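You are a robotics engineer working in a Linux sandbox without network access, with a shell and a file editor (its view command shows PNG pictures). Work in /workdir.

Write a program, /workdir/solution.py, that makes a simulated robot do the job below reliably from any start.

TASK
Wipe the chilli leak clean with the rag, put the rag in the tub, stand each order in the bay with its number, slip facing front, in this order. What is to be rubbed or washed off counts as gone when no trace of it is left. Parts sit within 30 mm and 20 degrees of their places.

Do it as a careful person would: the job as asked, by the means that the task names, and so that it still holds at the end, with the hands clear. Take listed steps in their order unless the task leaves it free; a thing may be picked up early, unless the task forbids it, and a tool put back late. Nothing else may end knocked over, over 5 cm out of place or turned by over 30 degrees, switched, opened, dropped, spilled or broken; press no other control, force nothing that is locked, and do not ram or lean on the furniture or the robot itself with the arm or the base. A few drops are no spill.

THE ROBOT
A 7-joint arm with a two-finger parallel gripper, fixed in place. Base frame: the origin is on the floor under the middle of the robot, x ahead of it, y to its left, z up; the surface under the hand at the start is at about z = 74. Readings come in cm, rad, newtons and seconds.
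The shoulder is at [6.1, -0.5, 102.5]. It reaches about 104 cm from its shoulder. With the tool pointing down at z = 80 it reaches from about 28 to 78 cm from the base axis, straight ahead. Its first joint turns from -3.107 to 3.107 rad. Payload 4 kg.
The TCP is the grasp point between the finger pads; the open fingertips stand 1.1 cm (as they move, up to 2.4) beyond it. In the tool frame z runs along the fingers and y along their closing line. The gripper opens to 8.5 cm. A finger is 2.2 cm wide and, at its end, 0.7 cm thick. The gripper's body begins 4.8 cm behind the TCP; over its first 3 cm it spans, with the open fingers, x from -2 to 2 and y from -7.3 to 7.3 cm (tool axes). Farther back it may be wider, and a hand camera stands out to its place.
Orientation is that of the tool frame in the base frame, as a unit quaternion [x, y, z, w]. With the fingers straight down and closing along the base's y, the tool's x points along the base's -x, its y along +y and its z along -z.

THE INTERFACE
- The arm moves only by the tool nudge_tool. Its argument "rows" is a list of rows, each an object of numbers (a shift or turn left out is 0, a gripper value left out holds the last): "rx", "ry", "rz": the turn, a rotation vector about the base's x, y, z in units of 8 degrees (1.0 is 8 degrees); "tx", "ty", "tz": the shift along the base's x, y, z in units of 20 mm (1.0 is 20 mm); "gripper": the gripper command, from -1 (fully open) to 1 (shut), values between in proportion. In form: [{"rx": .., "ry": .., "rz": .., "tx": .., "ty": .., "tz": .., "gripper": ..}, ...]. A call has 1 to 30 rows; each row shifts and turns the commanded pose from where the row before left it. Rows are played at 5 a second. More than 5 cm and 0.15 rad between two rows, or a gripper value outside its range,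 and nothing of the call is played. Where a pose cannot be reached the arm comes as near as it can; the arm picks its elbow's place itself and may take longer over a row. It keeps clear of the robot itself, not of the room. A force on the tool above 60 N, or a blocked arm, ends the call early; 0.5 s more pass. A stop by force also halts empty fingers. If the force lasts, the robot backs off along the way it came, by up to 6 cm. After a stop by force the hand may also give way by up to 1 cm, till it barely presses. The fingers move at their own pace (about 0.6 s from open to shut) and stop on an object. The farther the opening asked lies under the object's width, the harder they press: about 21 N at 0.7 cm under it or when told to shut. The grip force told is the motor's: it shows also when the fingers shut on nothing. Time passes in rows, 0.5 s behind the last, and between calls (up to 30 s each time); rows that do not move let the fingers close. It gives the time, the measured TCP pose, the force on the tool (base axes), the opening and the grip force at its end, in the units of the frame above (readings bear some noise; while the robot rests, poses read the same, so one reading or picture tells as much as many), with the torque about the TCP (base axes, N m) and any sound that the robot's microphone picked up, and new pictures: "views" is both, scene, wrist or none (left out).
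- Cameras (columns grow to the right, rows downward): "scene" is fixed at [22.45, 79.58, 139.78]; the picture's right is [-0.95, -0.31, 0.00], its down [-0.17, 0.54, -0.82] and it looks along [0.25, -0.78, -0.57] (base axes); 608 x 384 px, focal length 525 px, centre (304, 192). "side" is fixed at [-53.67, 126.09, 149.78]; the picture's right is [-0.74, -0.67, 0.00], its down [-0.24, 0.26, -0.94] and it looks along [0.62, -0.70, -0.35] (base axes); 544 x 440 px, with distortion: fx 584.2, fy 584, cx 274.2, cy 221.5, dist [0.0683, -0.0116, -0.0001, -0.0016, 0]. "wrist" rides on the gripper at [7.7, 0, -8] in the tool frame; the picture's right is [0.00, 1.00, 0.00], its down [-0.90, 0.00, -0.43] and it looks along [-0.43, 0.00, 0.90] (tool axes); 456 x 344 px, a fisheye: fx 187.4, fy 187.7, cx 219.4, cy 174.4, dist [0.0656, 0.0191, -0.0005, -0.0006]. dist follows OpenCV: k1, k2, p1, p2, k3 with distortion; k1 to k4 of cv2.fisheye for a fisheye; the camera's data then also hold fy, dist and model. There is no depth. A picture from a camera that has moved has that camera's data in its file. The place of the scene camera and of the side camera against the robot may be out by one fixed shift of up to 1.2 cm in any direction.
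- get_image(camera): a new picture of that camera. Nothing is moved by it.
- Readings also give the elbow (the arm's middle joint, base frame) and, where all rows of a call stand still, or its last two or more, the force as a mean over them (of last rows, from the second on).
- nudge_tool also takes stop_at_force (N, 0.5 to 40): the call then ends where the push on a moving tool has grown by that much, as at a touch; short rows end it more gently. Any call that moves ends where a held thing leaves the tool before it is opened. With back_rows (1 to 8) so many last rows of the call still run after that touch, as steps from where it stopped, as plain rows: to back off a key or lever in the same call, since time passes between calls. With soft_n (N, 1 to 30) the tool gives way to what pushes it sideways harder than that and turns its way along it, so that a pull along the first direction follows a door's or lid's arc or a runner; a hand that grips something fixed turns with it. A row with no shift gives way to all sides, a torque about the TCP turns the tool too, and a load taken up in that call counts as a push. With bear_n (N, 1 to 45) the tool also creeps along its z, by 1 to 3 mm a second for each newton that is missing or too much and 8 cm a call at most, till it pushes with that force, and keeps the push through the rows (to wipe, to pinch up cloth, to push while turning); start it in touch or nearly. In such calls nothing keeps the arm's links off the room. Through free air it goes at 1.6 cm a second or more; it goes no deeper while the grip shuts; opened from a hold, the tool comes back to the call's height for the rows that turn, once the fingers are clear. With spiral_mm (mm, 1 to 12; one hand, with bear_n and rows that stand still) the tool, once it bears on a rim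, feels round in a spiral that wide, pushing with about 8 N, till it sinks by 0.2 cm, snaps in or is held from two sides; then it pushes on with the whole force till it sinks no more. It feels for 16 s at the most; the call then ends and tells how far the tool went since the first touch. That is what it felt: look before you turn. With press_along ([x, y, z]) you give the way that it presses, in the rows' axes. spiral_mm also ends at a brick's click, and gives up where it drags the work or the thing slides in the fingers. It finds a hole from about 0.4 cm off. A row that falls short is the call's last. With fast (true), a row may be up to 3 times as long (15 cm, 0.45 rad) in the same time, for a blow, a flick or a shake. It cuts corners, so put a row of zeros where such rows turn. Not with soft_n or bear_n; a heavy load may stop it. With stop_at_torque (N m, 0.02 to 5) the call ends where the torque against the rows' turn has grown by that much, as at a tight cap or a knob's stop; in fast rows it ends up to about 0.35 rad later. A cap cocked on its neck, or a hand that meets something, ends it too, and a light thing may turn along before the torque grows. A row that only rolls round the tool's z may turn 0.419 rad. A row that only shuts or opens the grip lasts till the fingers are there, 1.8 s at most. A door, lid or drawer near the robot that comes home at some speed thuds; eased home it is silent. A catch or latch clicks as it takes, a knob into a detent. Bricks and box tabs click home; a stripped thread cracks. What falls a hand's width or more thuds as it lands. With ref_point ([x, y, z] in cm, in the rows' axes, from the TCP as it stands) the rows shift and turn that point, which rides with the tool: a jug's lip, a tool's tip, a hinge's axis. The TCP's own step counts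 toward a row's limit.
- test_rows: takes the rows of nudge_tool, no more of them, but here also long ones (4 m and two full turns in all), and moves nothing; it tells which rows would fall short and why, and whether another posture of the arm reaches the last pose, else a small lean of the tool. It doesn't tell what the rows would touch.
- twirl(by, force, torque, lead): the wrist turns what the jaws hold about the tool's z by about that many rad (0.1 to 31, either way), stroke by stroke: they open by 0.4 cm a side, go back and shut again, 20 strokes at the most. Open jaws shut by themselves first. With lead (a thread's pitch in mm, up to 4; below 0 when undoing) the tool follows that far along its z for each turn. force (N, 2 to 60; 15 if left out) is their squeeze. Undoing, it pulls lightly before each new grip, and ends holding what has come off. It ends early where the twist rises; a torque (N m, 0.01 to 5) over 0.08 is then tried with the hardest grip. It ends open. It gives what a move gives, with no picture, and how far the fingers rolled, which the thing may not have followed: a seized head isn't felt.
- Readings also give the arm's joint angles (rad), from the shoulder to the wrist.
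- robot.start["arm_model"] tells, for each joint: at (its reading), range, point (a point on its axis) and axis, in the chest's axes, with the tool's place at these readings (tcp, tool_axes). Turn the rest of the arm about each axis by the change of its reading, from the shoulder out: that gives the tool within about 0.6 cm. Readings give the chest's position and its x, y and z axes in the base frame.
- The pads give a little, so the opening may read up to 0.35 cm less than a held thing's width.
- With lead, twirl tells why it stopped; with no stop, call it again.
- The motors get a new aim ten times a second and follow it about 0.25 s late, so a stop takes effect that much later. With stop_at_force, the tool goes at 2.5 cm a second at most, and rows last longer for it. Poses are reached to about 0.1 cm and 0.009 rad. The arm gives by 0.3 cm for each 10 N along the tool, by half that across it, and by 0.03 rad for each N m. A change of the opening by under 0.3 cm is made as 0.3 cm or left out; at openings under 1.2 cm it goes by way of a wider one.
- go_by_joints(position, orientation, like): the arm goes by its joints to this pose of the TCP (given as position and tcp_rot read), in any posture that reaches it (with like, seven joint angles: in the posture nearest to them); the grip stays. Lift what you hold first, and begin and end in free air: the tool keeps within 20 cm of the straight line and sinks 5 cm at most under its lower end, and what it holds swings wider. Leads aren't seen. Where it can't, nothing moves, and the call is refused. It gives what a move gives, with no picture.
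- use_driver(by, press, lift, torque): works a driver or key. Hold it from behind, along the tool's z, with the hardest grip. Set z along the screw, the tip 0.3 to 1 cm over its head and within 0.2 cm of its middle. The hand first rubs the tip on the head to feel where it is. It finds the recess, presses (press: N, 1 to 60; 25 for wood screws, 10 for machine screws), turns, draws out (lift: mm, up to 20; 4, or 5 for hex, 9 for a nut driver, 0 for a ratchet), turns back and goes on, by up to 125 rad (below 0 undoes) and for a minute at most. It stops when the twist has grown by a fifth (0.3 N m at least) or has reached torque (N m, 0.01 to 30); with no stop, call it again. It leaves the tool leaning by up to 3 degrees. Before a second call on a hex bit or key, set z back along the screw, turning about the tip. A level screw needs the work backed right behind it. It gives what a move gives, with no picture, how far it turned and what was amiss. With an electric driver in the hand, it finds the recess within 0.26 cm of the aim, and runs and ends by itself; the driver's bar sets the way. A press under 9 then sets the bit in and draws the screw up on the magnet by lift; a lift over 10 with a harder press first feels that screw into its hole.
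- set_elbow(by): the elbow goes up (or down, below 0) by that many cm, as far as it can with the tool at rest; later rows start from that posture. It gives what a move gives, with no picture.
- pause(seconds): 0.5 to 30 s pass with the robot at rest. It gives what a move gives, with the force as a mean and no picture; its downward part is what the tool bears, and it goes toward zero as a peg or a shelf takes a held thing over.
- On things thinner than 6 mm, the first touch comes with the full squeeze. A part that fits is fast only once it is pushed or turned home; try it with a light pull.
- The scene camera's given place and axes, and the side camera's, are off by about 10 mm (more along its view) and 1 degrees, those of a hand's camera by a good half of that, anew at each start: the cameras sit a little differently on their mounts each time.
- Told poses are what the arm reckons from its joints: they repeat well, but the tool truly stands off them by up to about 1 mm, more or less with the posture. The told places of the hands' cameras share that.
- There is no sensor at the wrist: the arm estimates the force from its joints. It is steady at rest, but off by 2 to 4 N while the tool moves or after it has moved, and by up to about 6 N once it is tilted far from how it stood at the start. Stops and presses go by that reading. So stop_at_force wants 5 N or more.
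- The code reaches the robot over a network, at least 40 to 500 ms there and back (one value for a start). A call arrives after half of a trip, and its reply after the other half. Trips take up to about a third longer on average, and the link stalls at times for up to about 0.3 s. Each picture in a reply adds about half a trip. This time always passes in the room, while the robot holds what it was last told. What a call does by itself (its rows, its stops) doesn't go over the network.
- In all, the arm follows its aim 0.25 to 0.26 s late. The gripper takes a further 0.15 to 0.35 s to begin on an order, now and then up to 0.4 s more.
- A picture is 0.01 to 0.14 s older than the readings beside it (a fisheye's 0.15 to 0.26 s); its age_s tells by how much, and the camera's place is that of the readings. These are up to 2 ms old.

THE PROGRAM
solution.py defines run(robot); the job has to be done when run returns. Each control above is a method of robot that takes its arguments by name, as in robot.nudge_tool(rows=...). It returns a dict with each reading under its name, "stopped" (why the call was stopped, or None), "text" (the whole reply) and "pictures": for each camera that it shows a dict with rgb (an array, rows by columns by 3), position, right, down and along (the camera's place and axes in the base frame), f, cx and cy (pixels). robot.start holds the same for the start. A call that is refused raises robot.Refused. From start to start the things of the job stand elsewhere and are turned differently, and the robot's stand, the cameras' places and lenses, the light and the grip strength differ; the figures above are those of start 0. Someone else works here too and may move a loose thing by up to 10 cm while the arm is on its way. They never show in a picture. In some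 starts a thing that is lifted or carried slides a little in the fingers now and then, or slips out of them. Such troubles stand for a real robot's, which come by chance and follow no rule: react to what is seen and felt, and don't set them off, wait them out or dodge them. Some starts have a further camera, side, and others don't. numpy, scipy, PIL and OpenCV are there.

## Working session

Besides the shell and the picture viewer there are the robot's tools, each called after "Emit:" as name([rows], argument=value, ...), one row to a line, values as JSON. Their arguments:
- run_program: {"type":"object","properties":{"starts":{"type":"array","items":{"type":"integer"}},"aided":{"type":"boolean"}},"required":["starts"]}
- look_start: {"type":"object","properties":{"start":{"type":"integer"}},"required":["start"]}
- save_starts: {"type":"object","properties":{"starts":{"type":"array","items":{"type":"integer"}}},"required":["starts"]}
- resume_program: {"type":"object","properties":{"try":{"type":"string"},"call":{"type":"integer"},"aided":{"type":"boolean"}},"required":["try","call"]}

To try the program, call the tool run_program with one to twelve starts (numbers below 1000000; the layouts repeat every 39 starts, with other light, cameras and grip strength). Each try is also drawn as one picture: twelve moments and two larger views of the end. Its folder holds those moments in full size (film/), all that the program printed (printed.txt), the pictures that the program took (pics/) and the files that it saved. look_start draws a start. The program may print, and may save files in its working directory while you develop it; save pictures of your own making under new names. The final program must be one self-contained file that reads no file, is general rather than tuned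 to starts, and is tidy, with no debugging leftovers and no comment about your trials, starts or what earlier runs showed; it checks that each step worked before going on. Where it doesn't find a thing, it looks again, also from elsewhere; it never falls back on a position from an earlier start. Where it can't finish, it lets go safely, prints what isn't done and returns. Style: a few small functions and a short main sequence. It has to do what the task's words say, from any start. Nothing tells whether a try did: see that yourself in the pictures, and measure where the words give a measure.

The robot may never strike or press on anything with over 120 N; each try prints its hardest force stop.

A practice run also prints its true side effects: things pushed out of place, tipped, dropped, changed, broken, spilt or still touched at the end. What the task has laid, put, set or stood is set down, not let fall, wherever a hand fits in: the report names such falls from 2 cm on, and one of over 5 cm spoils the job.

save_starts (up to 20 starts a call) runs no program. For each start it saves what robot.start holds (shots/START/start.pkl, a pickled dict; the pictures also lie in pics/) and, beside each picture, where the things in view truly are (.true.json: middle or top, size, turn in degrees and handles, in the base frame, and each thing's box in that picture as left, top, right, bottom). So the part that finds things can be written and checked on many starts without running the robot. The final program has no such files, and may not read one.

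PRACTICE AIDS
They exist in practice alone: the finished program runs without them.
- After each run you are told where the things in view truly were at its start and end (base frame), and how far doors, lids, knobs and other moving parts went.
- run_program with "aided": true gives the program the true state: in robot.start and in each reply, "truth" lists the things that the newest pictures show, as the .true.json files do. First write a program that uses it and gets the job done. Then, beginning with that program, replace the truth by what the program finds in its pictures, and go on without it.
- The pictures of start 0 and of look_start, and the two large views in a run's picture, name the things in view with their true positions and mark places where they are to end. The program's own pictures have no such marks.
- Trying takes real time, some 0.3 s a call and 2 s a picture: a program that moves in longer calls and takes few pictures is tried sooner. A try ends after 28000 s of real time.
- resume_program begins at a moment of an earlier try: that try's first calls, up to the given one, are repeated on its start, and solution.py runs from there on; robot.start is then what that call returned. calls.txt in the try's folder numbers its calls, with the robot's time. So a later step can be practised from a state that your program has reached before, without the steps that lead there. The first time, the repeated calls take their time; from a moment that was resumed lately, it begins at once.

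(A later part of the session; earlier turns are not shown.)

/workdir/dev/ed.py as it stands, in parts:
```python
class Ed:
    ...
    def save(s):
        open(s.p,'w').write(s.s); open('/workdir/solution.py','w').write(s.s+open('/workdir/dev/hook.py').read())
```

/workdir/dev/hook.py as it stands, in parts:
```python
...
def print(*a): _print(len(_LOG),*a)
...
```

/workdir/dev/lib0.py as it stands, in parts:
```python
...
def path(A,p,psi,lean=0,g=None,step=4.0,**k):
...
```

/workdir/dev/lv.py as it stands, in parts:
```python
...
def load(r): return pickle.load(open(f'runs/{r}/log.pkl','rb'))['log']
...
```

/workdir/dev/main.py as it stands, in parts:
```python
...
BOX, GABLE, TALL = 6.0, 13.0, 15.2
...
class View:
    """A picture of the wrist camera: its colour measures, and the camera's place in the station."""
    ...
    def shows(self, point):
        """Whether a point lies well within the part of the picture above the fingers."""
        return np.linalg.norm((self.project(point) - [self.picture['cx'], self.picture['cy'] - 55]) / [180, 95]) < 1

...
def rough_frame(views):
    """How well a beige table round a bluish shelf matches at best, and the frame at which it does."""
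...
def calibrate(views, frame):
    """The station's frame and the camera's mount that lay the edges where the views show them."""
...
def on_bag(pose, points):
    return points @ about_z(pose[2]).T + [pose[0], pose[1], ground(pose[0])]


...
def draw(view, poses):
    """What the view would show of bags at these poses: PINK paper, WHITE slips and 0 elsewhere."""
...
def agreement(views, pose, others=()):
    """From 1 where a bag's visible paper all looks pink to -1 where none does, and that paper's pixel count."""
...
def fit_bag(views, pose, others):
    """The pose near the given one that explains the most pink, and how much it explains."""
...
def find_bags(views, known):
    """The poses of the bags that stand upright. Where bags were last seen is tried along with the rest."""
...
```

View /tmp/o.png

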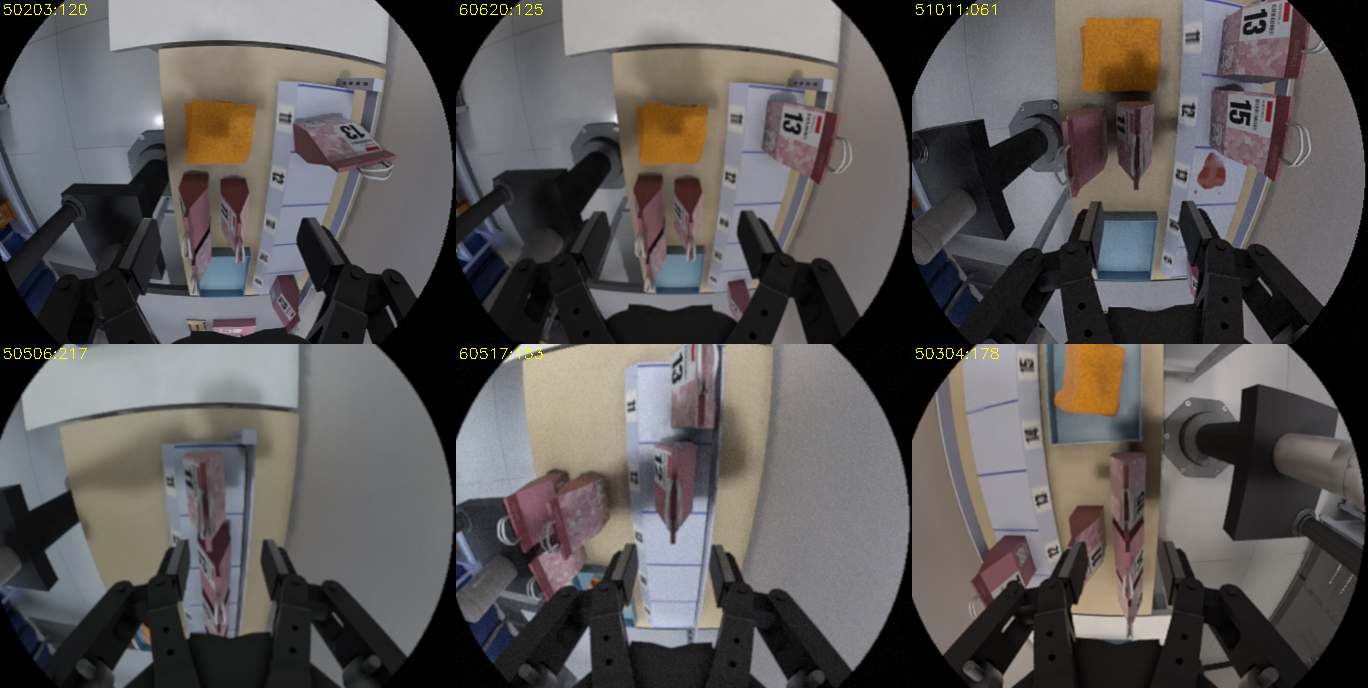

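```bash
cd /workdir; cat > /tmp/w2.py <<'E'
import sys,glob,json; sys.path.insert(0,'dev')
from main import *
from PIL import Image
np.set_printoptions(precision=1,suppress=True,linewidth=200)
def pic(p):
    d={k:(np.array(v) if isinstance(v,list) else v) for k,v in json.load(open(p[:-3]+'json')).items()}; d['rgb']=np.array(Image.open(p).convert('RGB')); return d
T=[]
for d in ['026_start50203','027_start60620']:
    F=sorted(glob.glob(f'runs/{d}/pics/*_wrist.png')); P=[pic(p) for p in F]; z=np.zeros(6); N=[f.split('/')[-1][:3] for f in F]
    frame=rough_frame([View(p,np.zeros(3),z) for p in P[:6]])[1]
    frame,mount=calibrate([View(p,np.array(frame),z) for p in P[2:10]],np.array(frame))
    V=[View(p,frame,mount) for p in P]
    k=[i for i,v in enumerate(V) if i>10 and v.eye[2]>118][0]
    bags=find_bags(V[k:k+8],[]); j=int(np.argmin([np.hypot(b[0]+17,b[1]-7) for b in bags])); oth=bags[:j]+bags[j+1:]
    print(d,'after',bags[j])
    for i in range(14,k):
        v=View(P[i],frame,mount,i in(k-3,k-2)); sc,px=agreement([v],bags[j],oth)
        print('  ',N[i],v.eye,'score %.2f px %d'%(sc,px),v.shows(on_bag(bags[j],np.array([0,0,TALL/2]))),fit_bag([v],bags[j],oth)[0] if px>300 and sc>0 else '')
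    row=[]
    for i in (k-4,k-3,k-2):
        v=View(P[i],frame,mount,i>k-4); im=P[i]['rgb'].copy(); im[~v.known]//=2
        cv2.drawContours(im,cv2.findContours(np.uint8(draw(v,[bags[j]])>0),0,1)[0],-1,(0,255,0),1); cv2.putText(im,d[-5:]+':'+N[i],(2,14),0,.5,(255,255,0),1); row.append(im)
    T.append(np.hstack(row))
Image.fromarray(np.vstack(T)).save('/tmp/o.png')
E
python /tmp/w2.py
```

```text
026_start50203 after [-16.9   6.4   2.8]
   042 [ -2.7  -9.2 111.4] score -0.61 px 1892 False 
   046 [-17.7  16.1 111.4] score -1.00 px 1829 True 
   049 [ -0.1  -3.1 108.4] score -0.25 px 4464 False 
   059 [-17.7  16.  108.5] score 0.68 px 2220 True [-17.1   6.8   4.6]
   062 [ -5.7  -4.4 111.4] score 0.75 px 3086 False [-17.7   6.9   7.8]
   064 [ -2.7  -8.4 111.4] score 0.81 px 2143 False [-17.4   6.8   4.5]
   068 [-22.7   4.6 111.5] score 0.58 px 1921 True [-17.1   6.8   2.1]
   070 [ -1.5  20.7 108.4] score 0.77 px 4003 True [-17.4   6.5  -0.6]
   081 [-25.7   4.5 108.4] score 0.64 px 3084 True [-17.    6.8   1.8]
   083 [ -5.8  -4.4 111.4] score 0.72 px 3063 False [-17.8   7.    9.6]
   085 [ -2.6  -8.4 111.5] score 0.79 px 2203 False [-17.3   6.9   1.8]
   089 [-19.4  29.6 111.5] score 0.92 px 1087 True [-17.1   6.5   3.1]
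   110 [ -4.3   7.4 111.4] score 0.80 px 3844 True [-17.4   5.9   9.1]
   112 [ -1.3  11.4 111.5] score 0.80 px 4227 True [-17.7   5.5  18.4]
   120 [-20.1  30.4 111.1] score 0.93 px 1013 False [-17.    6.4   3.7]
027_start60620 after [-17.2   6.3   0.6]
   047 [ -1.7 -10.2 112.3] score -0.50 px 1739 False 
   051 [-16.7  16.1 112.3] score -1.00 px 1786 True 
   053 [ -1.1  -8.  109.4] score -0.50 px 1692 False 
   064 [-16.6  16.  109.3] score 0.62 px 2200 True [-17.2   7.    2.2]
   066 [ -4.6  -4.  112.3] score 0.80 px 3392 False [-17.7   7.    6.3]
   069 [ -1.7  -7.9 112.3] score 0.80 px 2505 False [-17.5   6.9   2.2]
   072 [-21.7   4.6 112.3] score 0.57 px 1774 True [-17.2   6.8   0.2]
   075 [ -1.1  21.3 109.3] score 0.80 px 3619 True [-17.3   6.6  -4.1]
   085 [-24.6   4.5 109.3] score 0.66 px 2632 True [-17.1   6.7  -0.5]
   088 [ -4.7  -3.9 112.2] score 0.77 px 3373 False [-17.8   7.    7. ]
   090 [ -1.7  -8.  112.3] score 0.79 px 2532 False [-17.6   6.8   2.8]
   094 [-18.2  29.8 112.4] score 0.96 px 1100 True [-17.1   6.5   1.2]
   115 [ -5.4   6.9 112.3] score 0.79 px 3514 True [-17.4   5.8   2.7]
   117 [ -2.6  10.8 112.2] score 0.81 px 4013 True [-18.1   5.5  11.5]
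   125 [-19.1  31.1 111.8] score 0.95 px 980 False [-17.1   6.5   1.3]
```

View /tmp/o.png

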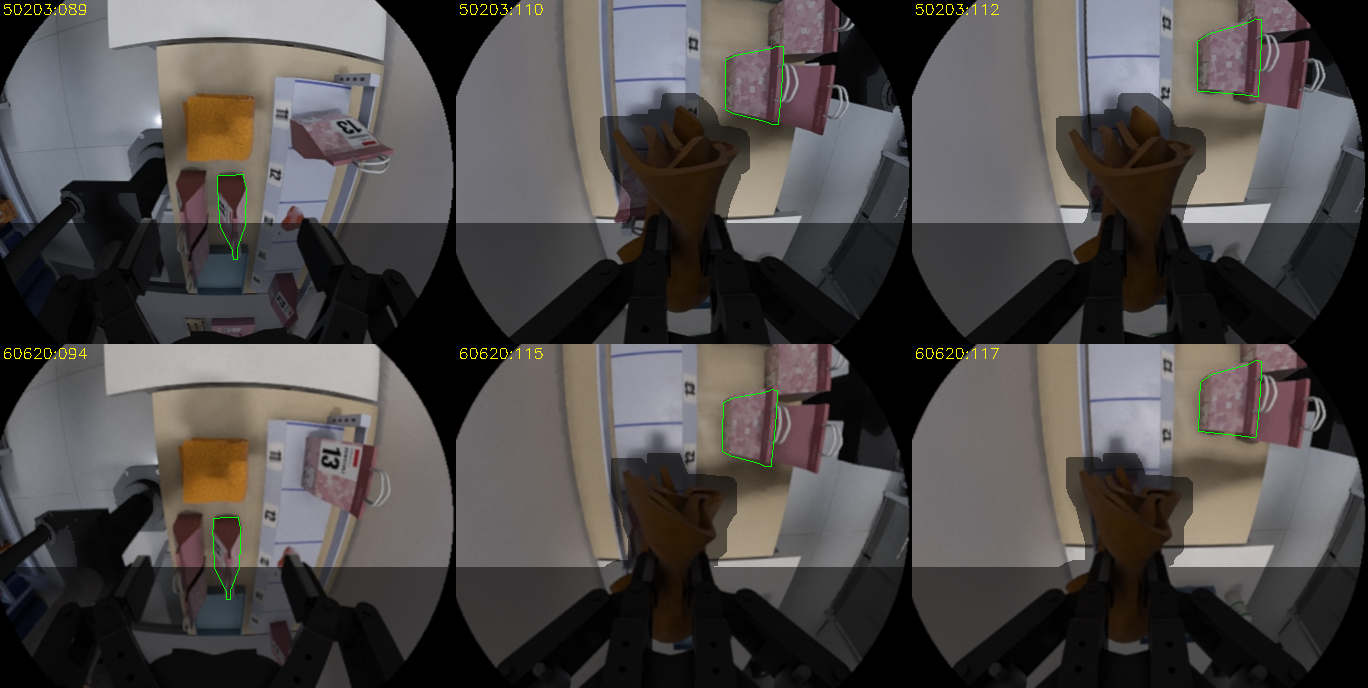

